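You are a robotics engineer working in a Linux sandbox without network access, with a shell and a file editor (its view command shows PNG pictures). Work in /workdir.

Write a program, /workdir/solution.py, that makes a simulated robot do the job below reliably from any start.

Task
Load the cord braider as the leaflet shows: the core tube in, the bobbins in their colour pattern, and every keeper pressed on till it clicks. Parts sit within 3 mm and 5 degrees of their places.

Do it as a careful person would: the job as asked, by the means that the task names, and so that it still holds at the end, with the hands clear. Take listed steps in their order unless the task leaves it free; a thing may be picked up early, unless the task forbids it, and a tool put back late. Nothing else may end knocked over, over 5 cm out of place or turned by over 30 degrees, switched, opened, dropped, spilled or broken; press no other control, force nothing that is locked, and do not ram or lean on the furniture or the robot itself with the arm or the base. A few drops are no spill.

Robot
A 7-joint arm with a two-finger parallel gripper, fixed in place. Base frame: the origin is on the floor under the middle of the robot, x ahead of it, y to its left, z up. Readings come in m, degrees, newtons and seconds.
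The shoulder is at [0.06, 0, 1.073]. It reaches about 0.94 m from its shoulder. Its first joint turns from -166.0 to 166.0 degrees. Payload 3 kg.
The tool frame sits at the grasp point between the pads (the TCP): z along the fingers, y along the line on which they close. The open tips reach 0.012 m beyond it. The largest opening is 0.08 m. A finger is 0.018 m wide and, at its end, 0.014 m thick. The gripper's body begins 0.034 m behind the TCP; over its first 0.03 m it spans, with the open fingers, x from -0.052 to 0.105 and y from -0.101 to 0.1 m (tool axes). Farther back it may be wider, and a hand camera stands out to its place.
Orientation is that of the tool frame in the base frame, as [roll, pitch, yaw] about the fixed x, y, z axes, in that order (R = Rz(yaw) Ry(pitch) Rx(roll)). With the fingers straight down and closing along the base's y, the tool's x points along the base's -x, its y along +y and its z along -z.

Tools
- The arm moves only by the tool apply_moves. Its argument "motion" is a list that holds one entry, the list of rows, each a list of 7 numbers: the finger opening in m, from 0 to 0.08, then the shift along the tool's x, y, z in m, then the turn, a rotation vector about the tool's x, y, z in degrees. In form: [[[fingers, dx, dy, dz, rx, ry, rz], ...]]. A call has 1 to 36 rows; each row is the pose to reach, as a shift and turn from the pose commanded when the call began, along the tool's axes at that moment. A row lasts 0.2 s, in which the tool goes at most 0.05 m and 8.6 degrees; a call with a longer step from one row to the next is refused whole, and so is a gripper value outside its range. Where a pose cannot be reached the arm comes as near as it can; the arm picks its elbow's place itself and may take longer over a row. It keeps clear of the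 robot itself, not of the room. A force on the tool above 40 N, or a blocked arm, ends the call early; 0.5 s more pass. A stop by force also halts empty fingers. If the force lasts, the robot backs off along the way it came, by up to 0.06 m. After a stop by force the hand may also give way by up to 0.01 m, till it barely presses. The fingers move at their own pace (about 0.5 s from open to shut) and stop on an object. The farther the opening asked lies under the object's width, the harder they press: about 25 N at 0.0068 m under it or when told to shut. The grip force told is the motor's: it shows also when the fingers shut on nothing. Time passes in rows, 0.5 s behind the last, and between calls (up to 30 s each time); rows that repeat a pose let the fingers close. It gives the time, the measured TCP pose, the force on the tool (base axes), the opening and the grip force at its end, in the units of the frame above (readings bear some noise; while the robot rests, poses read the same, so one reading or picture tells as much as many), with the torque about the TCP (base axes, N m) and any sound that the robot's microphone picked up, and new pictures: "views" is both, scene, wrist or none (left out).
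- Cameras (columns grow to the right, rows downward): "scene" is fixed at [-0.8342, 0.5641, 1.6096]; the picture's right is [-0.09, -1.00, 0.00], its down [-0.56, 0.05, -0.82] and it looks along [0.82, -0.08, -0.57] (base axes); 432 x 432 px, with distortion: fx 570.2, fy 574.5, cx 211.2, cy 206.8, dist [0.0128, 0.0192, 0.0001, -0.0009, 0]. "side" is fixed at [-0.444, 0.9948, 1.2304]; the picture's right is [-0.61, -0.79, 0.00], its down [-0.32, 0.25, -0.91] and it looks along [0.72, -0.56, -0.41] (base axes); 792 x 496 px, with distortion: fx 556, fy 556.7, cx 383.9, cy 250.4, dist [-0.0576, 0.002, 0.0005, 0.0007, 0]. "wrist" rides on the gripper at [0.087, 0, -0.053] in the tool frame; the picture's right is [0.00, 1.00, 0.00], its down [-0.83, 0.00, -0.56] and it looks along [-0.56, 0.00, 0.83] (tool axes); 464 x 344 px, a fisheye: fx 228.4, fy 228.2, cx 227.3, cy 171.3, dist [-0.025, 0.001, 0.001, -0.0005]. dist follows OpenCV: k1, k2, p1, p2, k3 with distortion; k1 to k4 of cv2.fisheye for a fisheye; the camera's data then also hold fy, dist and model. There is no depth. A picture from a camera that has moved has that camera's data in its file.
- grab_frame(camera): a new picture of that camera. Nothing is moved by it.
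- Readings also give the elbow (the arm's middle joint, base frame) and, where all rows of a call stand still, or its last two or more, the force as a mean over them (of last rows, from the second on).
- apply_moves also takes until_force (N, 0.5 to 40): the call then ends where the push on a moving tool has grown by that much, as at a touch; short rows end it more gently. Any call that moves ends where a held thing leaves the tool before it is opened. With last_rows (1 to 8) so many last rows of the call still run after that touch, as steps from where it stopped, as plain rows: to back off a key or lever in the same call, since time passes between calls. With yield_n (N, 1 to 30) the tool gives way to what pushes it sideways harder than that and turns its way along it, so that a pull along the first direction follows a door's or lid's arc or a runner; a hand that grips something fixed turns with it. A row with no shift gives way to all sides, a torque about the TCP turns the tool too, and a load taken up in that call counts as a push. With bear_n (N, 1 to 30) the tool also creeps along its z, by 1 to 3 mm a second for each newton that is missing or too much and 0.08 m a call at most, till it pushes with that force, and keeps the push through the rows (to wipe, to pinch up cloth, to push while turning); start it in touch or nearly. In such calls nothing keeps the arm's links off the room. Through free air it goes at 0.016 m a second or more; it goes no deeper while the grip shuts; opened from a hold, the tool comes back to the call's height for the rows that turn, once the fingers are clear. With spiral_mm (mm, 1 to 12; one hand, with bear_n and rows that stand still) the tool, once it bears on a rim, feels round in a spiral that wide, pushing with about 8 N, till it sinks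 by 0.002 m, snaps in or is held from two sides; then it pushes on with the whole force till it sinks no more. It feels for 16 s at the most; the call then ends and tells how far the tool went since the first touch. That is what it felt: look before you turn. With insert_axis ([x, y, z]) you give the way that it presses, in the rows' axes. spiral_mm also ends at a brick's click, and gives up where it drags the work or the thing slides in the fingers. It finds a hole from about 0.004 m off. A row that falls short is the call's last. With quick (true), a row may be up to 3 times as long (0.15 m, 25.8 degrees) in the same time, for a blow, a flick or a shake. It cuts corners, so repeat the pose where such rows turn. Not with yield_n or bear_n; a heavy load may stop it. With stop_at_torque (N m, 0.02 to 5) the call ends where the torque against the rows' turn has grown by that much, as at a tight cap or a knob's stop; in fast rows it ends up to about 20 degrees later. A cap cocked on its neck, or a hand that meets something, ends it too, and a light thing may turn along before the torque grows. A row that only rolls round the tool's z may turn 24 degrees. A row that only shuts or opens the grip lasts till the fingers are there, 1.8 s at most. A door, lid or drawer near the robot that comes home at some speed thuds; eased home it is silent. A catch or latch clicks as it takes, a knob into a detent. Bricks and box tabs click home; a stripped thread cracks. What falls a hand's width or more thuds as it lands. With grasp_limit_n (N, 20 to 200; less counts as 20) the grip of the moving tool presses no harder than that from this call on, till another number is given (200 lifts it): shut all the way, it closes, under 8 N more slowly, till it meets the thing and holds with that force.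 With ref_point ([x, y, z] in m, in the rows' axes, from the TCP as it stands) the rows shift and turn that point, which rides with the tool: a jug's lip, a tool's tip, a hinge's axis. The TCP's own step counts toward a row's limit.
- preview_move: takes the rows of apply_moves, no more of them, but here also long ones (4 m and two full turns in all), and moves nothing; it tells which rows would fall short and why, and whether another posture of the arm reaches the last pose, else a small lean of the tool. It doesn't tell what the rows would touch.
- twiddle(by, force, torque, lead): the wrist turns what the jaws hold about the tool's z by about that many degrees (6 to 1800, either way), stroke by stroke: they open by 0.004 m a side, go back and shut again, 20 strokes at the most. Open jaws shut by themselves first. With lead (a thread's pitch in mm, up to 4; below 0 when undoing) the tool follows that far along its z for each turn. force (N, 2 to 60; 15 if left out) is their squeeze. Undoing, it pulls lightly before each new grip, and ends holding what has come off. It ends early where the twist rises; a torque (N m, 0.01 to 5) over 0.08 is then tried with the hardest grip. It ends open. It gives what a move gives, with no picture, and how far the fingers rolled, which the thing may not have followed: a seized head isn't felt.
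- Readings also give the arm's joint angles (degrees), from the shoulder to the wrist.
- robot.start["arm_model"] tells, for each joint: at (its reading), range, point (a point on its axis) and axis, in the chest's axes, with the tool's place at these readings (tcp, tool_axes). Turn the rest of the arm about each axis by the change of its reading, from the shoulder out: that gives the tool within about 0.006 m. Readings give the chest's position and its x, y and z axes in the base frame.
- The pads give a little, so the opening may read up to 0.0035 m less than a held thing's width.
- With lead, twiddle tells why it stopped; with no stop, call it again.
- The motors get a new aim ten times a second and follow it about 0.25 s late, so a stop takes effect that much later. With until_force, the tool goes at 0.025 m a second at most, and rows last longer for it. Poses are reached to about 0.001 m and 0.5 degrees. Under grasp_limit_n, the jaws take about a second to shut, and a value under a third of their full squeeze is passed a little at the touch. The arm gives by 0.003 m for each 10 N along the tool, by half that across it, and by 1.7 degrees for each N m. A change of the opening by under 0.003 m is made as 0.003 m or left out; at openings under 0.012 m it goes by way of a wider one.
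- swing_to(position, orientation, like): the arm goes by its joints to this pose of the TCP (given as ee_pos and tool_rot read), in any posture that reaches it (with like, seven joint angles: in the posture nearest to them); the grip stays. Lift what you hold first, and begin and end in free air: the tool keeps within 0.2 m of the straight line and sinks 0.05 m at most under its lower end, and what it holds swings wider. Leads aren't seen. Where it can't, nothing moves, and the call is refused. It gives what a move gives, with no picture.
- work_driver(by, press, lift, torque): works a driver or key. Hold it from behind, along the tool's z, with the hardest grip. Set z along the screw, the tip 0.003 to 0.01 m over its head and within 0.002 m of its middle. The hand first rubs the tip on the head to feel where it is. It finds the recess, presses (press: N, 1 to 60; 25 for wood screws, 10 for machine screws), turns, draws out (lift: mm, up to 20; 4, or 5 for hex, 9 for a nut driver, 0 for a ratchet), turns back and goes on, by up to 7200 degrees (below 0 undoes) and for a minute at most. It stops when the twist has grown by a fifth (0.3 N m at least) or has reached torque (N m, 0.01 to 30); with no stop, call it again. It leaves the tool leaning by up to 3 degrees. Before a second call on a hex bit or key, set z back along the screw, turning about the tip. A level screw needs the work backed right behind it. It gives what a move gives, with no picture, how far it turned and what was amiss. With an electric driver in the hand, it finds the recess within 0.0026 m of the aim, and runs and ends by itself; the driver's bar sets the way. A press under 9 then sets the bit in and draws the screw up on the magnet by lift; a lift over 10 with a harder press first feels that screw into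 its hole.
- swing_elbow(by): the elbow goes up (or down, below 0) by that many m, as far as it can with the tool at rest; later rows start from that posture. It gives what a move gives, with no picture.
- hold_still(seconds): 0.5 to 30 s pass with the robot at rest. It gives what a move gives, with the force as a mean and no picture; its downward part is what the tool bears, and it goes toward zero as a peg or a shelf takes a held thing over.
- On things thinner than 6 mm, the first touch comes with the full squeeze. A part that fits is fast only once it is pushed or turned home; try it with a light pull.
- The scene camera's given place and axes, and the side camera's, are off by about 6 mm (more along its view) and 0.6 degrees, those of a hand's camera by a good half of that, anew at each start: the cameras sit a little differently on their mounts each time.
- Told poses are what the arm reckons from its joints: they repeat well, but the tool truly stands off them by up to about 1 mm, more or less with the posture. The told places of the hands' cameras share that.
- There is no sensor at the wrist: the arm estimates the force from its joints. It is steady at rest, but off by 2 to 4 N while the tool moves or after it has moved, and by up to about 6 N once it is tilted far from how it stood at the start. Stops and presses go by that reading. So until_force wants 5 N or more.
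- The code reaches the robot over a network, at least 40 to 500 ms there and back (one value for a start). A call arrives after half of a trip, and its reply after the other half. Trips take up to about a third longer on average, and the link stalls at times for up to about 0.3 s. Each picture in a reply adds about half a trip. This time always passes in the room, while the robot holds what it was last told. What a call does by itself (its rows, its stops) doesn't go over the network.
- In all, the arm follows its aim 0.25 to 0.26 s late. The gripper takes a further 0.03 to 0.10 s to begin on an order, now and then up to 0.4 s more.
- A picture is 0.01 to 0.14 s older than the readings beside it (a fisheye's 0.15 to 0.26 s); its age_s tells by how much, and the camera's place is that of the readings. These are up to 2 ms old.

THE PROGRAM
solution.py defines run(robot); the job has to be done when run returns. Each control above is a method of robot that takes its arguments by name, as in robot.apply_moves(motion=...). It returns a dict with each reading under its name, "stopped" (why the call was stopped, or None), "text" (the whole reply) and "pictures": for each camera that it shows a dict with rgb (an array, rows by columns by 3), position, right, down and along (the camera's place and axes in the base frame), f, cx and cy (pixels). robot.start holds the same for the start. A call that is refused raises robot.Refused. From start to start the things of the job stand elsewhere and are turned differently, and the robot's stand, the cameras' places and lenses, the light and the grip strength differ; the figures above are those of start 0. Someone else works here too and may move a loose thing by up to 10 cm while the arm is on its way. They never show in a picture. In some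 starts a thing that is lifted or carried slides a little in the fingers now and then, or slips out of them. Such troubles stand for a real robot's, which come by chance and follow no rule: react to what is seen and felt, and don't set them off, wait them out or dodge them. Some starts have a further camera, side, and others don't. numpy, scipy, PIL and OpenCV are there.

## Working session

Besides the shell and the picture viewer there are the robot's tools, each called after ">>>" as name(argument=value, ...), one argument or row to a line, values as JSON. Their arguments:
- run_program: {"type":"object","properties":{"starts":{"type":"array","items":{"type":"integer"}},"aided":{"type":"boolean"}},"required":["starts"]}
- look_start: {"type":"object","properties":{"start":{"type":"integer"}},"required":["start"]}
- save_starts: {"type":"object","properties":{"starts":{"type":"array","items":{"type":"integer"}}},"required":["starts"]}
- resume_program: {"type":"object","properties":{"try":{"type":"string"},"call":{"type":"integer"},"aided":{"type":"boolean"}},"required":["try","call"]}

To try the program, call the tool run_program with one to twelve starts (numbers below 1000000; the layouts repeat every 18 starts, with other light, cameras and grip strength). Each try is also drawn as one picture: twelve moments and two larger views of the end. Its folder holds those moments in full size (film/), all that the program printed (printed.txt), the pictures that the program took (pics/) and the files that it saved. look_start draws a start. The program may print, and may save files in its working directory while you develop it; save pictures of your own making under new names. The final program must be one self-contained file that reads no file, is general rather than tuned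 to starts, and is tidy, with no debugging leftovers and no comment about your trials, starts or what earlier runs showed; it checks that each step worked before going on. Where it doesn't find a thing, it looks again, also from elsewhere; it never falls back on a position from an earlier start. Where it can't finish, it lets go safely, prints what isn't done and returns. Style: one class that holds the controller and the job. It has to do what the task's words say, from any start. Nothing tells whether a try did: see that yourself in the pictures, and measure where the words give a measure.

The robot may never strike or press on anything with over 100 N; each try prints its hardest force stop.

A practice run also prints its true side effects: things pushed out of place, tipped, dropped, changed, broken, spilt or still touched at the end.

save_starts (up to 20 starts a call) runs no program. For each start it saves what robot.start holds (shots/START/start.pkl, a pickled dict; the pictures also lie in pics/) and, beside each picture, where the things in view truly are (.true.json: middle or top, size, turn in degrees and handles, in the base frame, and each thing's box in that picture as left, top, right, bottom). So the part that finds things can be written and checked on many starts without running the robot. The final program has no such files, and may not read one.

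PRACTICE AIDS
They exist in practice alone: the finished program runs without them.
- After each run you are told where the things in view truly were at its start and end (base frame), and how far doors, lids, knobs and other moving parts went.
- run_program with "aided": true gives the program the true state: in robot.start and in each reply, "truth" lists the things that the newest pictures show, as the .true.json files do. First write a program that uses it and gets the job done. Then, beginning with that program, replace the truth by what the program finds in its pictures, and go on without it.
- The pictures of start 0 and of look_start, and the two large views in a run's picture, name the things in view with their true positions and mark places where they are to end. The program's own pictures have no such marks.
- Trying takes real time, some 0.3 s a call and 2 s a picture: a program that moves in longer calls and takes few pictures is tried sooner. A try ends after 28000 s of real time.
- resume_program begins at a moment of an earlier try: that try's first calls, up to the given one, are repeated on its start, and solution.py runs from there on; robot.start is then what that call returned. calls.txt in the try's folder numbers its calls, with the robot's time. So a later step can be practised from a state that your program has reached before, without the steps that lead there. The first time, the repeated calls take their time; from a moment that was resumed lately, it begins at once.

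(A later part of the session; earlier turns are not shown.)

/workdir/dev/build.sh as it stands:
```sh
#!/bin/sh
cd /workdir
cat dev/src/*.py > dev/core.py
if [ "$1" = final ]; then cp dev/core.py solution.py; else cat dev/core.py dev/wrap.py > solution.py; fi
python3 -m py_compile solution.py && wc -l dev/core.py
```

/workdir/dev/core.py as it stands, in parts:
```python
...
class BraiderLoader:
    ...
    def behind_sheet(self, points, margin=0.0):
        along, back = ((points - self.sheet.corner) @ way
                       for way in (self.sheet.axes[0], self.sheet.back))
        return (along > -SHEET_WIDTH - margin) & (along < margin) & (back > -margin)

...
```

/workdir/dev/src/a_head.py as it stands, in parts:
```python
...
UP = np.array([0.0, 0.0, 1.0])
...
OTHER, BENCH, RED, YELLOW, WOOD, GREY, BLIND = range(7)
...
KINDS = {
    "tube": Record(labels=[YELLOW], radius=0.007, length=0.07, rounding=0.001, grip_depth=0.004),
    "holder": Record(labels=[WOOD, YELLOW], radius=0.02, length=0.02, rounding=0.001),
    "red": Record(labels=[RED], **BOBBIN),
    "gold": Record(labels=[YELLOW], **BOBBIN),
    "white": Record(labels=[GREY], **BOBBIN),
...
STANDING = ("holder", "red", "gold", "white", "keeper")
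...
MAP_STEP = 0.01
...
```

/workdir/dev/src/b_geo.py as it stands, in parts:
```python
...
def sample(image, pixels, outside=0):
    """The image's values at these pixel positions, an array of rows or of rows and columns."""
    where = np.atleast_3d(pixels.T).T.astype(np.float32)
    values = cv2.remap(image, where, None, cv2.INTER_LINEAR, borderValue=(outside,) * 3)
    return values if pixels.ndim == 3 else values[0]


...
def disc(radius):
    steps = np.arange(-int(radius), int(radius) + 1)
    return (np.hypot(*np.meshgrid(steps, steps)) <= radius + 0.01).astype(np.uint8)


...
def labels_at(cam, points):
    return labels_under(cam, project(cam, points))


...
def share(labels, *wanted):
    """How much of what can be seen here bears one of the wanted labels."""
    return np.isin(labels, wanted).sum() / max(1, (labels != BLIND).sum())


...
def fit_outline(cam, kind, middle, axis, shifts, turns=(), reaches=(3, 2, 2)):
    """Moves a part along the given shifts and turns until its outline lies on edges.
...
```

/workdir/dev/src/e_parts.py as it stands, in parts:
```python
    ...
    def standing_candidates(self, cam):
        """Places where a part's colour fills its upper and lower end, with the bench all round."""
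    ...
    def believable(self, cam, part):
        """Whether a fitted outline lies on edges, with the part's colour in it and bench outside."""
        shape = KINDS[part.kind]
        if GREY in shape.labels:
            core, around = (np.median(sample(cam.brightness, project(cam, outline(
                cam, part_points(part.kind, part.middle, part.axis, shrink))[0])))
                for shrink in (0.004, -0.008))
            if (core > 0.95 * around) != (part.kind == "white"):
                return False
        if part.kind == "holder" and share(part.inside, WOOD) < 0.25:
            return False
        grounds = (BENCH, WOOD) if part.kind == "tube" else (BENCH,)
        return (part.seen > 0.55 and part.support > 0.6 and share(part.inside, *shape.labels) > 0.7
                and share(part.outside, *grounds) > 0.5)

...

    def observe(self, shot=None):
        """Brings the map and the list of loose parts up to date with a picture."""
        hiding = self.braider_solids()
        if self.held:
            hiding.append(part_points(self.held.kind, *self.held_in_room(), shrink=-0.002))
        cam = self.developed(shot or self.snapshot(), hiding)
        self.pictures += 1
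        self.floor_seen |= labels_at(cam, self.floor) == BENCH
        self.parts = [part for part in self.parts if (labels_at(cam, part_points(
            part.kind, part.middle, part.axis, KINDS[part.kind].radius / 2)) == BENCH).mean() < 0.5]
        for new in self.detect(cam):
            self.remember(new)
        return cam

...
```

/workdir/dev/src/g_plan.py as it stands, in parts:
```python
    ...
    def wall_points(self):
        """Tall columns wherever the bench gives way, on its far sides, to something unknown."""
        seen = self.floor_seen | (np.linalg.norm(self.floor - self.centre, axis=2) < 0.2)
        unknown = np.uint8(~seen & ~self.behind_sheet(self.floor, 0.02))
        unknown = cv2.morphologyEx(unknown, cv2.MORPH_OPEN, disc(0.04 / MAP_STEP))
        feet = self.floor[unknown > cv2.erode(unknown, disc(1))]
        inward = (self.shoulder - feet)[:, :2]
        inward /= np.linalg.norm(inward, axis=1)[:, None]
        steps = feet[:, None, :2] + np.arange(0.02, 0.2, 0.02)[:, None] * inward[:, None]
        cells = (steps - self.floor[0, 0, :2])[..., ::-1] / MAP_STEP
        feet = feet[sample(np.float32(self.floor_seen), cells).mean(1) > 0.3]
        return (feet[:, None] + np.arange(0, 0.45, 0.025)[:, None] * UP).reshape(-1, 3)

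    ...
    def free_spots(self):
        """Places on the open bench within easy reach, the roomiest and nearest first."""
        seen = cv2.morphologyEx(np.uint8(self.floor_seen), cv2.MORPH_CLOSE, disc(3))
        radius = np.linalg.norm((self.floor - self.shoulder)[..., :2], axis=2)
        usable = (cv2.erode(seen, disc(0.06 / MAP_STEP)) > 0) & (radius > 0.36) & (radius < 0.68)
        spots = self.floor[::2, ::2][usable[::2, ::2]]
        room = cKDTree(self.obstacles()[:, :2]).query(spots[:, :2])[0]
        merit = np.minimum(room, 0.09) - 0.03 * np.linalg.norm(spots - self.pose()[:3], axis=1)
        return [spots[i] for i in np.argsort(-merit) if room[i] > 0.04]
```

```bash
s=s.replace("[heading(self.north), heading(self.north + 90), UP]","axes_turned(self.north)").replace("[heading(a), heading(a + 90), UP] for a in sides","axes_turned(side) for side in sides")
open('d_braider.py','w').write(s)
s=open('../wrap.py').read()
s=s.replace("    def __getattr__(s, name):","    def calls(s):\n        return len(s.log)\n\n    def __getattr__(s, name):")
open('../wrap.py','w').write(s)
E
../build.sh; cd /workdir
python3 - <<'E'
s=open('dev/mkshots.py').read().replace("j.learn_bench_colour(sh)","j.start_map(sh)").replace("    print(s,j.centre,j.bench_chroma)\n","")
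open('dev/mkshots.py','w').write(s)
E
python3 dev/mkshots.py
cat > dev/t7.py <<'E'
import sys; sys.path.insert(0,'/workdir/dev')
from lg import *; from core import *; import time
D=pickle.load(open('/workdir/dev/shots.pkl','rb'))
ims=[]
for s,d in D.items():
    j=job(d); t0=time.time()
    j.sheet=j.leaflet_foot(j.developed(d['shots'][11],j.braider_solids()),j.north)
    for sh in d['shots'][1:]: cam=j.observe(sh)
    col=j.plan_view_colours(j.developed(d['shots'][12]))
    print(s,''.join(c[0] for c in col),np.round(np.hstack(j.debug),3),{k[0]:[p.sightings for p in j.known(k)] for k in KINDS},round(time.time()-t0,1))
    out=[];t0=time.time()
    for p in j.parts:
        if p.kind=='holder': continue
        if p.kind=='keeper': j.mounted=[j.seat('red',i) for i in range(8)]+[j.seat('keeper',i) for i in range(8)]; wo=[q for q in j.parts if q.kind not in('keeper','holder')]
        else: j.mounted=[j.seat('red',i) for i in range(8)]; wo=[]
        G=j.grasps(p,wo)
        if not G or G[0].pose[4] or G[0].room<0.006:
            f=lambda G:(f'{G[0].room*1e3:.0f}mm/{G[0].pose[4]:.0f}' if G else 'NONE')
            t=f'{p.kind[0]} r{np.linalg.norm((p.middle-j.centre)[:2]):.2f} '+f(G)
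            if not G or G[0].room<0.005: j.mounted=[]; t+=' bare '+f(j.grasps(p,wo))
            out.append(t)
    print('    ',round(time.time()-t0,1),'; '.join(out),flush=True)
    im=np.dstack([j.floor_seen*np.uint8(90)]*3); im=cv2.resize(im,None,fx=2,fy=2,interpolation=0)
    for P,c in ((j.wall_points(),(255,0,0)),(j.sheet_points(),(255,255,255)),(np.vstack(j.braider_solids()),(0,255,0)),(np.vstack([part_surface(p) for p in j.parts]),(255,255,0))):
        q=((P-j.floor[0,0])[:,:2]*200+1).astype(int).clip(0,359); im[q[:,0],q[:,1]]=c
    ims.append(im)
sheet(ims,4,gamma=1,names=list(D))
E
python3 dev/t7.py
```

```text
1156 dev/core.py
0 rrgrrgrw [ 0.828  0.35  -0.075  0.063] {'t': [5], 'h': [7], 'r': [9, 9, 10, 8, 4], 'g': [5, 6], 'w': [9], 'k': [10, 10, 9, 9, 3, 3, 2, 2]} 3.0
     1.3 w r0.30 31mm/-5; g r0.44 27mm/-20; r r0.37 5mm/35 bare 5mm/35
1 rrgrrgrw [ 0.813  0.35  -0.073  0.062] {'t': [3], 'h': [7], 'r': [11, 10, 11, 4, 2], 'g': [9, 9], 'w': [9], 'k': [5, 10, 7, 9, 4, 5, 6, 6]} 3.2
     1.3 r r0.21 14mm/5; g r0.29 16mm/-20
2 rrgrrgrw [ 0.82   0.35  -0.08   0.062] {'t': [5], 'h': [7], 'r': [11, 8, 10, 4, 8], 'g': [11, 8], 'w': [7], 'k': [11, 11, 10, 4, 7, 3, 3, 2]} 3.1
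     1.2 r r0.39 29mm/-10; g r0.30 43mm/-5; r r0.44 49mm/-10
3 rrgrrgrw [ 0.83   0.35  -0.075  0.064] {'t': [5], 'h': [9], 'r': [10, 11, 10, 7, 2], 'g': [9, 12], 'w': [1, 5], 'k': [10, 6, 9, 9, 5, 6, 7, 2]} 3.0
     2.0 g r0.21 21mm/-10; k r0.17 10mm/10; r r0.33 32mm/-5; r r0.44 25mm/-10
4 rrgrrgrw [ 0.815  0.35  -0.073  0.062] {'t': [3, 1], 'h': [5], 'r': [9, 10, 10, 8, 4], 'g': [9, 9], 'w': [11], 'k': [4, 9, 5, 7, 3, 4, 3, 2, 1]} 3.4
     14.6 k r0.16 5mm/25 bare 8mm/-10; k r0.19 NONE bare 5mm/0; k r0.41 13mm/15; k r0.60 NONE bare NONE
5 rrgrrgrw [ 0.801  0.35  -0.069  0.062] {'t': [5], 'h': [7], 'r': [11, 13, 10, 5, 2], 'g': [8, 11], 'w': [6], 'k': [10, 12, 9, 5, 8, 6, 4, 2]} 3.3
     1.4 w r0.38 50mm/-15; k r0.49 18mm/-10
6 rrgrrgrw [ 0.828  0.35  -0.072  0.063] {'t': [5], 'h': [8], 'r': [7, 12, 10, 9, 2], 'g': [8, 8], 'w': [9], 'k': [12, 7, 11, 10, 11, 4, 3, 5]} 3.2
     1.8 w r0.28 29mm/-5; k r0.15 8mm/5
7 rrgrrgrw [ 0.833  0.35  -0.073  0.064] {'t': [2], 'h': [7], 'r': [8, 9, 9, 7, 7], 'g': [11, 2], 'w': [5], 'k': [10, 8, 10, 9, 10, 8, 7, 3]} 3.1
     1.3 
8 rrgrrgrw [ 0.834  0.35  -0.074  0.063] {'t': [], 'h': [8], 'r': [9, 10, 12, 7, 6], 'g': [10, 3], 'w': [9], 'k': [7, 7, 5, 8, 4, 2, 2, 2]} 3.3
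     1.3 w r0.32 22mm/-5
9 rrgrrgrw [ 0.833  0.35  -0.078  0.063] {'t': [4], 'h': [7], 'r': [11, 12, 9, 6, 3], 'g': [10, 8], 'w': [11], 'k': [6, 8, 8, 3, 5, 8, 2, 2]} 3.4
     11.3 r r0.16 4mm/-25 bare 6mm/0; k r0.16 8mm/-20; g r0.34 27mm/-10
10 rrgrrgrw [ 0.823  0.35  -0.072  0.063] {'t': [6], 'h': [7], 'r': [11, 10, 7, 8, 2], 'g': [9, 6], 'w': [8], 'k': [9, 10, 9, 11, 11, 9, 9, 4]} 3.1
     1.5 k r0.19 9mm/-5; w r0.38 50mm/-15; k r0.41 27mm/15
11 rrgrrgrw [ 0.831  0.35  -0.075  0.063] {'t': [4], 'h': [7], 'r': [8, 8, 8, 6, 3], 'g': [12, 11], 'w': [4], 'k': [9, 10, 3, 4, 6, 9, 6, 2]} 3.1
     6.2 k r0.15 2mm/-50 bare 10mm/25; r r0.37 44mm/-15
```

View /workdir/dev/a.png

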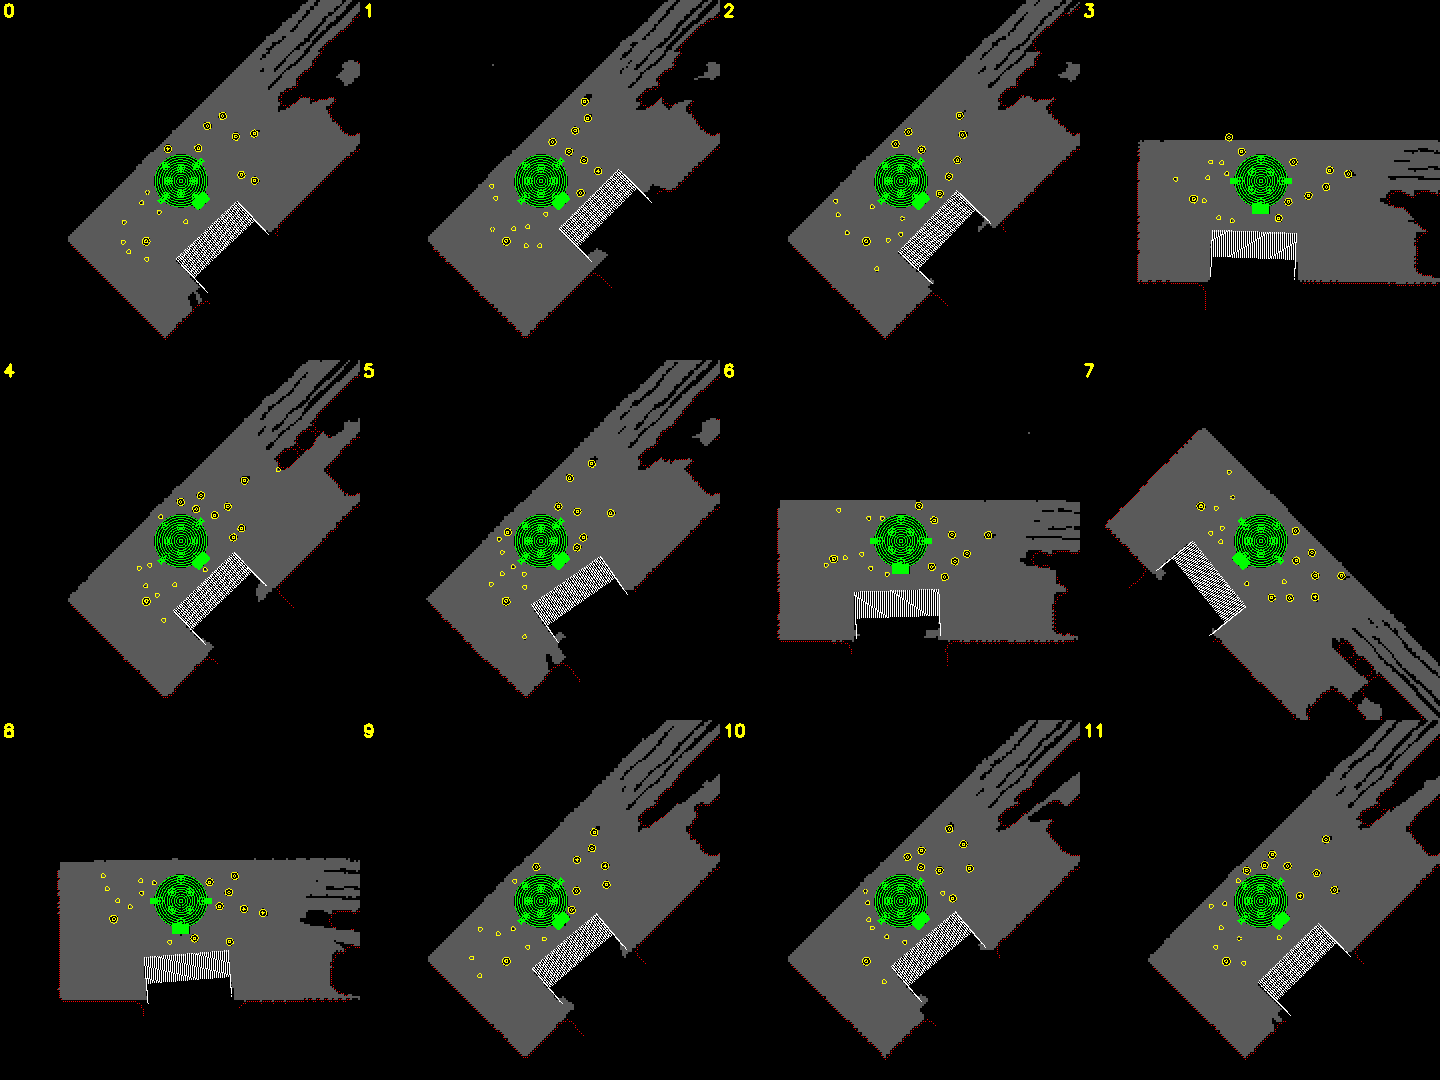

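```bash
cd /workdir/dev/src
python3 - <<'E'
s=open('e_parts.py').read()
a=s.index("        grounds = "); b=s.index("    def observe(")
s=s[:a]+'''        if part.kind == "tube":
            return part.seen > 0.55 and share(part.inside, YELLOW) > 0.4
        return (part.seen > 0.55 and part.support > 0.6 and share(part.inside, *shape.labels) > 0.7
                and share(part.outside, BENCH) > 0.5)

    def open_bench(self):
        """The map's cells where the bench was seen or is only hidden by something small."""
        seen = self.floor_seen | (np.linalg.norm(self.floor - self.centre, axis=2) < 0.17)
        return cv2.morphologyEx(np.uint8(seen), cv2.MORPH_CLOSE, disc(0.04 / MAP_STEP))

    def map_value(self, layer, points):
        cells = (points[..., :2] - self.floor[0, 0, :2]) / MAP_STEP
        return sample(np.float32(layer), cells[..., ::-1])

    def detect(self, cam):
        """The parts that stand on the bench in this picture."""
        found, bench = [], self.open_bench()
        candidates = [(part.kind, part.middle) for part in self.parts if part.kind in STANDING]
        candidates += self.standing_candidates(cam)
        for kind, middle in candidates:
            if (any(p.kind == kind and np.linalg.norm(p.middle - middle) < 0.015 for p in found)
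                    or self.behind_sheet(middle) or self.map_value(bench, middle[None])[0] < 0.5
                    or labels_at(cam, middle) == BLIND):
                continue
            play = 0.0003 if kind == "tube" else 0.01
            part = fit_outline(cam, kind, middle, UP, play * np.eye(3)[:2])
            part.range = np.linalg.norm(part.middle - cam.eye)
            if part.range < 0.55 and self.believable(cam, part):
                found.append(part)
                if kind == "holder":
                    rise = (KINDS["tube"].length - KINDS["holder"].length) / 2
                    candidates.append(("tube", part.middle + rise * UP))
        return found

'''+s[b:]
open('e_parts.py','w').write(s)
s=open('g_plan.py').read()
s=s.replace('''        seen = self.floor_seen | (np.linalg.norm(self.floor - self.centre, axis=2) < 0.2)
        unknown = np.uint8(~seen & ~self.behind_sheet(self.floor, 0.02))
''','''        unknown = np.uint8((self.open_bench() == 0) & ~self.behind_sheet(self.floor, 0.02))
''')
s=s.replace('''        cells = (steps - self.floor[0, 0, :2])[..., ::-1] / MAP_STEP
        feet = feet[sample(np.float32(self.floor_seen), cells).mean(1) > 0.3]
''','''        feet = feet[self.map_value(self.floor_seen, steps).mean(1) > 0.3]
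''')
s=s.replace('''        seen = cv2.morphologyEx(np.uint8(self.floor_seen), cv2.MORPH_CLOSE, disc(3))
        radius = np.linalg.norm((self.floor - self.shoulder)[..., :2], axis=2)
        usable = (cv2.erode(seen, disc(0.06 / MAP_STEP)) > 0) & (radius > 0.36) & (radius < 0.68)
''','''        radius = np.linalg.norm((self.floor - self.shoulder)[..., :2], axis=2)
        inland = cv2.erode(self.open_bench(), disc(0.07 / MAP_STEP)) > 0
        usable = inland & (radius > 0.36) & (radius < 0.68)
''')
open('g_plan.py','w').write(s)
E
../build.sh; cd /workdir; sed -i 's/^    out=\[\];t0=time.time()/    continue\n    out=[]/; s/^sheet(ims.*//' dev/t7.py; python3 dev/t7.py
```

```text
1171 dev/core.py
0 rrgrrgrw [ 0.828  0.35  -0.075  0.063] {'t': [7], 'h': [7], 'r': [9, 8, 11, 9, 5], 'g': [5, 6], 'w': [10], 'k': [10, 11, 10, 9, 5, 3, 2, 2]} 2.9
1 rrgrrgrw [ 0.813  0.35  -0.073  0.062] {'t': [7], 'h': [7], 'r': [11, 11, 9, 4, 2], 'g': [10, 9], 'w': [10], 'k': [6, 10, 8, 10, 5, 6, 6, 6]} 3.1
2 rrgrrgrw [ 0.82   0.35  -0.08   0.062] {'t': [8], 'h': [8], 'r': [11, 7, 10, 3, 7], 'g': [11, 9], 'w': [6], 'k': [11, 11, 11, 5, 7, 4, 3, 2]} 3.1
3 rrgrrgrw [ 0.83   0.35  -0.075  0.064] {'t': [9], 'h': [9], 'r': [9, 11, 10, 8, 2], 'g': [10, 12], 'w': [6], 'k': [10, 9, 9, 10, 6, 8, 8, 2]} 3.1
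4 rrgrrgrw [ 0.815  0.35  -0.073  0.062] {'t': [5], 'h': [5], 'r': [10, 10, 10, 8, 4], 'g': [9, 10], 'w': [11], 'k': [4, 9, 5, 8, 4, 5, 3, 3, 1]} 3.2
5 rrgrrgrw [ 0.801  0.35  -0.069  0.062] {'t': [8], 'h': [8], 'r': [11, 12, 11, 7, 1], 'g': [8, 11], 'w': [5], 'k': [10, 12, 10, 5, 8, 7, 4, 2]} 3.0
6 rrgrrgrw [ 0.828  0.35  -0.072  0.063] {'t': [7], 'h': [7], 'r': [7, 11, 10, 9, 2], 'g': [8, 9], 'w': [9], 'k': [11, 8, 11, 10, 12, 4, 4, 4]} 3.1
7 rrgrrgrw [ 0.833  0.35  -0.073  0.064] {'t': [8], 'h': [8], 'r': [8, 10, 9, 8, 9], 'g': [11, 2], 'w': [5], 'k': [10, 9, 12, 10, 10, 8, 7, 4]} 2.9
8 rrgrrgrw [ 0.834  0.35  -0.074  0.063] {'t': [7], 'h': [8], 'r': [11, 12, 8, 8, 7], 'g': [10, 3], 'w': [8], 'k': [8, 7, 5, 8, 4, 2, 2, 2]} 3.1
9 rrgrrgrw [ 0.833  0.35  -0.078  0.063] {'t': [8], 'h': [8], 'r': [10, 12, 9, 7, 2], 'g': [11, 7], 'w': [10], 'k': [6, 10, 8, 3, 6, 9, 2, 2]} 3.1
10 rrgrrgrw [ 0.823  0.35  -0.072  0.063] {'t': [8], 'h': [8], 'r': [11, 10, 7, 8, 2], 'g': [10, 5], 'w': [7], 'k': [8, 10, 10, 11, 12, 9, 9, 4]} 2.8
11 rrgrrgrw [ 0.831  0.35  -0.075  0.063] {'t': [8], 'h': [8], 'r': [10, 9, 8, 6, 2], 'g': [12, 11], 'w': [5], 'k': [10, 10, 3, 5, 7, 9, 7, 2]} 3.0
```

>>> run_program(
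  starts=[7,2],
  aided=true,
)

```text
start 7: the program ran to its end; ended at 673 s after 544 calls; force stops 1, the hardest at 40 N; side effects: none; picture: runs/012_start7/film.png
truly, at the start (base frame, m): red bobbin middle [0.573, 0.039, 0.766], turned 153.0 degrees; gold bobbin middle [0.575, 0.17, 0.766], turned -44.0 degrees; red bobbin middle [0.684, -0.177, 0.766], turned 118.0 degrees; white bobbin middle [0.68, 0.039, 0.766], turned 179.0 degrees; red bobbin middle [0.686, -0.087, 0.766], turned 65.0 degrees; red bobbin middle [0.459, 0.022, 0.766], turned 35.0 degrees; gold bobbin middle [0.498, -0.055, 0.766], turned -134.0 degrees; red bobbin middle [0.351, -0.059, 0.766], turned -157.0 degrees; brass core tube middle [0.228, -0.532, 0.775], turned -135.0 degrees; bobbin keeper middle [0.405, -0.432, 0.748], turned 53.0 degrees; bobbin keeper middle [0.338, -0.426, 0.748], turned -60.0 degrees; bobbin keeper middle [0.184, -0.372, 0.748], turned -97.0 degrees; bobbin keeper middle [0.362, -0.482, 0.748], turned -108.0 degrees; bobbin keeper middle [0.056, -0.391, 0.748], turned 127.0 degrees; bobbin keeper middle [0.238, -0.455, 0.748], turned -144.0 degrees; bobbin keeper middle [0.603, -0.114, 0.748], turned 166.0 degrees
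truly, at the end (base frame, m): red bobbin middle [0.325, -0.306, 0.822], turned 100.0 degrees; gold bobbin middle [0.338, -0.231, 0.822], turned -102.0 degrees; red bobbin middle [0.401, -0.168, 0.822], turned 108.0 degrees; white bobbin middle [0.401, -0.294, 0.822], turned 134.0 degrees; red bobbin middle [0.325, -0.155, 0.822], turned 43.0 degrees; red bobbin middle [0.463, -0.231, 0.822], turned 2.0 degrees; gold bobbin middle [0.477, -0.156, 0.822], turned -147.0 degrees; red bobbin middle [0.476, -0.307, 0.822], turned 176.0 degrees; brass core tube middle [0.401, -0.231, 0.793], turned -111.0 degrees; bobbin keeper middle [0.338, -0.231, 0.858], turned 65.0 degrees; bobbin keeper middle [0.477, -0.307, 0.86], turned -40.0 degrees; bobbin keeper middle [0.325, -0.156, 0.858], turned -55.0 degrees; bobbin keeper middle [0.401, -0.168, 0.86], turned -78.0 degrees; bobbin keeper middle [0.401, -0.294, 0.858], turned 176.0 degrees; bobbin keeper middle [0.325, -0.307, 0.858], turned -122.0 degrees; bobbin keeper middle [0.477, -0.156, 0.858], turned 157.0 degrees
done, clicks 8
cpu 16.9 calls 545

start 2: the program ran to its end; ended at 587 s after 372 calls; force stops 0; side effects: none; picture: runs/012_start2/film.png
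truly, at the start (base frame, m): red bobbin middle [0.329, 0.7, 0.766], turned 105.0 degrees; gold bobbin middle [0.162, 0.788, 0.766], turned -120.0 degrees; red bobbin middle [0.036, 0.815, 0.766], turned -136.0 degrees; white bobbin middle [0.083, 0.48, 0.766], turned 98.0 degrees; red bobbin middle [0.022, 0.544, 0.766], turned 28.0 degrees; red bobbin middle [0.11, 0.609, 0.766], turned -35.0 degrees; gold bobbin middle [0.244, 0.746, 0.766], turned -147.0 degrees; red bobbin middle [-0.059, 0.799, 0.766], turned -16.0 degrees; brass core tube middle [0.567, 0.334, 0.775], turned -45.0 degrees; bobbin keeper middle [0.394, 0.363, 0.748], turned -64.0 degrees; bobbin keeper middle [0.704, 0.388, 0.748], turned -58.0 degrees; bobbin keeper middle [0.366, 0.182, 0.748], turned 38.0 degrees; bobbin keeper middle [0.525, 0.238, 0.748], turned -148.0 degrees; bobbin keeper middle [0.562, 0.443, 0.748], turned 95.0 degrees; bobbin keeper middle [0.532, 0.506, 0.748], turned -43.0 degrees; bobbin keeper middle [0.434, 0.193, 0.748], turned -116.0 degrees
truly, at the end (base frame, m): red bobbin middle [0.266, 0.57, 0.822], turned 106.0 degrees; gold bobbin middle [0.267, 0.444, 0.822], turned -137.0 degrees; red bobbin middle [0.191, 0.431, 0.822], turned -155.0 degrees; white bobbin middle [0.329, 0.507, 0.822], turned 73.0 degrees; red bobbin middle [0.087, 0.629, 0.757], turned -53.0 degrees; red bobbin middle [0.342, 0.583, 0.822], turned -56.0 degrees; gold bobbin middle [0.191, 0.582, 0.822], turned -143.0 degrees; red bobbin middle [0.203, 0.507, 0.822], turned -41.0 degrees; brass core tube middle [0.267, 0.507, 0.793], turned 20.0 degrees; bobbin keeper middle [0.394, 0.363, 0.748], turned -64.0 degrees; bobbin keeper middle [0.704, 0.388, 0.748], turned -58.0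 degrees; bobbin keeper middle [0.366, 0.182, 0.748], turned 38.0 degrees; bobbin keeper middle [0.525, 0.238, 0.748], turned -148.0 degrees; bobbin keeper middle [0.562, 0.443, 0.748], turned 95.0 degrees; bobbin keeper middle [0.532, 0.506, 0.748], turned -43.0 degrees; bobbin keeper middle [0.434, 0.193, 0.748], turned -116.0 degrees
Not done: no red was found 8
cpu 15.5 calls 373
```

```bash
cd /workdir; ls; ls runs | tail -8; wc -l dev/src/*.py; cat runs/012_start7/notes.txt | head -150
```

```text
__pycache__
dev
pics
runs
shots
solution.py
start0
011_start4
011_start5
011_start6
011_start7
011_start8
011_start9
012_start2
012_start7
   61 dev/src/a_head.py
  282 dev/src/b_geo.py
  130 dev/src/c_arm.py
  131 dev/src/d_braider.py
  137 dev/src/e_parts.py
   95 dev/src/f_leaflet.py
  116 dev/src/g_plan.py
  137 dev/src/h_hand.py
   82 dev/src/z_job.py
 1171 total
37 pattern ['red', 'red', 'gold', 'red', 'red', 'gold', 'red', 'white'] (np.float32(0.8296798), np.float64(0.35000000000000003), array([-0.074,  0.064]))
68 parts {'tube': [7], 'holder': [7], 'red': [8, 9, 8, 8, 8], 'gold': [11, 3], 'white': [5], 'keeper': [9, 11, 9, 9, 10, 10, 6, 4]}
73 over tube [ 0.2276 -0.531   0.775 ] [-52.6187   0.    ] room 0.034 0.034 moved [0.0013 0.0004] confirmed True 0.6167
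85 hold tube [-0.0015  0.0006  0.    ] [0.0045 0.     0.    ] 0.8919 0.6167
86 enter True [-0.0002 -0.0003 -0.0003] [-0.5 -0.5  0.3]
87 seat True [-0.0002  0.0002  0.0005] [-2.8 -0.3 -0.4]
95 over gold [ 0.4983 -0.0546  0.766 ] [-61.9884   0.    ] room 0.0261 0.0252 moved [-0.0005 -0.0008] confirmed True 0.9833
107 hold gold [-0.0003  0.0001 -0.0001] [ 0.0031 -0.      0.    ] 0.7297 0.6167
108 enter True [0.0005 0.0005 0.0001] [-1.2  0.1  1.8]
109 seat True [-0.0001 -0.0004 -0.0003] [-0.9  1.1  3.1]
119 over gold [0.5753 0.1706 0.766 ] [38.4389  0.    ] room 0.05 0.05 moved [-0.0004 -0.0013] confirmed True 1.0
131 hold gold [-0.0003 -0.      0.    ] [-0.013   0.      0.0001] 0.8684 0.6333
132 enter True [-0.0002  0.0001 -0.0006] [-3.  -1.4  1.4]
133 seat True [-0.0001 -0.0002  0.0006] [-0.9 -5.1  2.1]
143 over white [0.6799 0.0392 0.766 ] [23.5768  0.    ] room 0.0268 0.0271 moved [-0.0006  0.0004] confirmed True 0.9833
154 hold white [-0.      0.0002  0.0002] [-0.0222  0.      0.0002] 0.7297 0.6167
155 enter True [ 0.0004 -0.0004  0.0003] [ 0.8 -2.1  0.4]
156 seat True [ 0.0007 -0.0008  0.0006] [ 5.  -3.8  1.9]
164 over red [ 0.351  -0.0584  0.766 ] [-56.2572   0.    ] room 0.0282 0.0279 moved [ 0.0002 -0.0005] confirmed True 0.9667
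176 hold red [-0.0015  0.0001  0.0001] [ 0.0081 -0.      0.    ] 0.7632 0.6333
177 enter True [ 0.0001  0.0004 -0.0004] [-0.8  3.  -1.5]
178 seat True [-0.0001  0.0002 -0.0002] [0.3 2.8 1.9]
186 over red [0.4595 0.0225 0.766 ] [23.2306  0.    ] room 0.05 0.05 moved [-0.0002 -0.0001] confirmed True 1.0
196 hold red [0.0002 0.0002 0.0001] [-0.0231  0.      0.0002] 0.7368 0.6333
197 enter True [ 0.0004 -0.0003  0.0001] [-2.  -1.3  0.3]
198 seat True [ 0.0007 -0.0002 -0.    ] [1.5 0.1 0.3]
208 over red [ 0.6845 -0.177   0.766 ] [4.1162 0.    ] room 0.025 0.0222 moved [-0.0003  0.0008] confirmed True 1.0
220 hold red [0.0001 0.0008 0.0001] [-0.0038  0.      0.    ] 0.8919 0.6167
221 enter True [-0.0004  0.0001 -0.0003] [-0.3  0.4  1.9]
222 seat True [ 0.0004 -0.0007 -0.0001] [-1.6  0.2  1.5]
232 over red [ 0.6857 -0.0862  0.766 ] [12.2132  0.    ] room 0.05 0.05 moved [-0.0006 -0.0006] confirmed True 1.0
244 hold red [-0.0002  0.0001 -0.0001] [-0.0104  0.      0.0001] 0.7692 0.65
245 enter True [-0.0002 -0.0005  0.    ] [-1.1 -1.1  1.5]
246 seat True [ 0.0004 -0.0002  0.0007] [-1.9 -3.6 -1.4]
256 over red [0.5729 0.0397 0.766 ] [24.4168  0.    ] room 0.05 0.05 moved [-0.      0.0001] confirmed True 1.0
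268 hold red [-0.0007  0.0005  0.0007] [-0.0143 -0.      0.0001] 0.725 0.6667
269 enter True [ 0.0002 -0.0007 -0.0004] [-2.2 -0.7  0.4]
270 seat True [-0.0001 -0.0001 -0.0002] [ 0.2 -0.4  0.6]
279 over keeper [ 0.4042 -0.432   0.7483] [58.4935  0.    ] room 0.0168 0.0171 moved [0.0003 0.0004] confirmed True 1.0
291 hold keeper [-0.0001  0.0003 -0.0011] [0.0074 0.     0.    ] 1.0 0.4
292 enter False [ 0.0005 -0.      0.0056] [-1.2 -0.8  1.8]
302 put down keeper [ 0.6607 -0.2106  0.7483]
310 over keeper [ 0.337  -0.425   0.7483] [73.0771  0.    ] room 0.0258 0.0258 moved [ 0.0002 -0.    ] confirmed True 1.0
322 hold keeper [ 0.0006  0.0002 -0.001 ] [ 0.0351 -0.      0.0006] 0.913 0.3833
323 enter True [0.0001 0.0008 0.0005] [-0.8 -0.3  1.6]
324 seat True [-0.      0.0006 -0.0005] [-1.9  3.3  0.6]
334 press 1 [np.float64(0.0002), [-0.0, 1.0, 3.0]] 0.0002 stopped in row 2: the force on the tool changed by as much as was asked; the commanded pose now lies on the row's line, as far along as the tool got
342 over keeper [ 0.6137 -0.3016  0.7483] [-23.6022   0.    ] room 0.0172 0.0172 moved [0.0004 0.    ] confirmed True 1.0
351 hold keeper [ 0.0001  0.0003 -0.0015] [0.0124 0.     0.0001] 0.9091 0.3667
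352 enter True [-0.0003  0.0001  0.0003] [-1.  -1.9  1.7]
353 seat True [-0.0002  0.0002  0.0004] [-1.1 -1.8  1.6]
360 press 1 [np.float64(0.0002), [2.0, -2.0, 1.0]] 0.0002 stopped in row 2: the force on the tool changed by as much as was asked; the commanded pose now lies on the row's line, as far along as the tool got
368 over keeper [ 0.6027 -0.1133  0.7483] [-11.7838   0.    ] room 0.0271 0.027 moved [ 0.0001 -0.0001] confirmed True 1.0
377 hold keeper [-0.0004  0.0002 -0.0014] [0.0182 0.     0.0001] 0.6667 0.4
378 enter True [-0.001   0.     -0.0005] [-3.1 -2.5  2.7]
379 seat True [-0.0007 -0.0002 -0.0006] [-7.6 -2.1  0.9]
392 press 1 [np.float64(0.0004), [2.0, 1.0, 1.0], [-2.0, 2.0, 9.0], [-4.0, 3.0, 17.0], [-4.0, 2.0, 21.0]] -0.0012 None
399 over keeper [ 0.3619 -0.4816  0.7483] [-37.9311   0.    ] room 0.0278 0.0279 moved [ 0.0002 -0.0001] confirmed True 1.0
410 hold keeper [ 0.0004  0.0001 -0.0015] [0.0088 0.     0.0001] 0.5833 0.4
411 enter True [-0.0001  0.0001 -0.0004] [-1.9  0.4  1.5]
412 seat True [-0.0001 -0.     -0.0005] [-2.6 -0.5  0.5]
421 press 1 [np.float64(0.0002), [-1.0, -0.0, -1.0]] 0.0002 stopped in row 2: the force on the tool changed by as much as was asked; the commanded pose now lies on the row's line, as far along as the tool got
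427 over keeper [ 0.1833 -0.3714  0.7483] [-51.7262   0.    ] room 0.0269 0.0267 moved [ 0.0009 -0.0008] confirmed True 1.0
439 hold keeper [-0.0006  0.0001 -0.0015] [ 0.0251 -0.      0.0004] 0.8261 0.3833
440 enter True [-0.0004 -0.0005  0.0013] [-4.3 -4.9  1.5]
441 seat True [-0.0005 -0.0006 -0.0004] [-2.9 -6.5  1. ]
451 press 1 [np.float64(-0.0005), [-0.0, -4.0, -0.0]] -0.0005 stopped in row 2: the force on the tool changed by as much as was asked; the commanded pose now lies on the row's line, as far along as the tool got
459 over keeper [ 0.6611 -0.2106  0.7483] [5.6961 0.    ] room 0.0249 0.025 moved [ 0.0001 -0.0001] confirmed True 0
471 hold keeper [ 0.      0.0003 -0.0013] [ 0.0146 -0.      0.0001] 0.9565 0.3833
472 enter True [-0.0007 -0.0005  0.    ] [ 0.2 -1.3  0.2]
473 seat True [-0.0005 -0.0005  0.    ] [-0.1 -3.6  1.7]
486 press 1 [np.float64(0.0001), [-0.0, 0.0, 5.0], [-3.0, 1.0, 10.0], [-5.0, 2.0, 17.0], [-4.0, 3.0, 23.0], [-6.0, 7.0, 31.0]] -0.001 None
491 over keeper [ 0.2379 -0.4544  0.7483] [-53.6367   0.    ] room 0.0274 0.0272 moved [ 0.0002 -0.0002] confirmed True 1.0
501 hold keeper [-0.0006 -0.0001 -0.0011] [ 0.0217 -0.      0.0003] 0.8333 0.4
502 enter True [ 0.0002 -0.0008  0.0003] [0.  0.  0.8]
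503 seat True [-0.0002 -0.0002  0.0007] [ 1.3 -2.4  0.1]
510 press 1 [np.float64(-0.0005), [-0.0, 1.0, -0.0]] -0.0005 stopped in row 2: the force on the tool passed its limit at 40 N (the readings are from after the stop); the commanded pose is now the measured one
518 over keeper [ 0.0559 -0.3912  0.7483] [-70.701   0.   ] room 0.0495 0.0495 moved [ 0.0007 -0.0005] confirmed True 1.0
530 hold keeper [ 0.0005  0.0006 -0.003 ] [ 0.0266 -0.      0.0003] 0.2174 0.3833
531 enter True [ 0.0001 -0.0004  0.0002] [-0.4 -4.3  2.3]
532 seat True [ 0.0001 -0.0004  0.0001] [-0.5 -4.4  2. ]
542 press 1 [np.float64(0.0001), [1.0, 1.0, 2.0], [-2.0, 2.0, 11.0], [-3.0, 3.0, 18.0], [-5.0, 3.0, 26.0]] -0.0011 None
```

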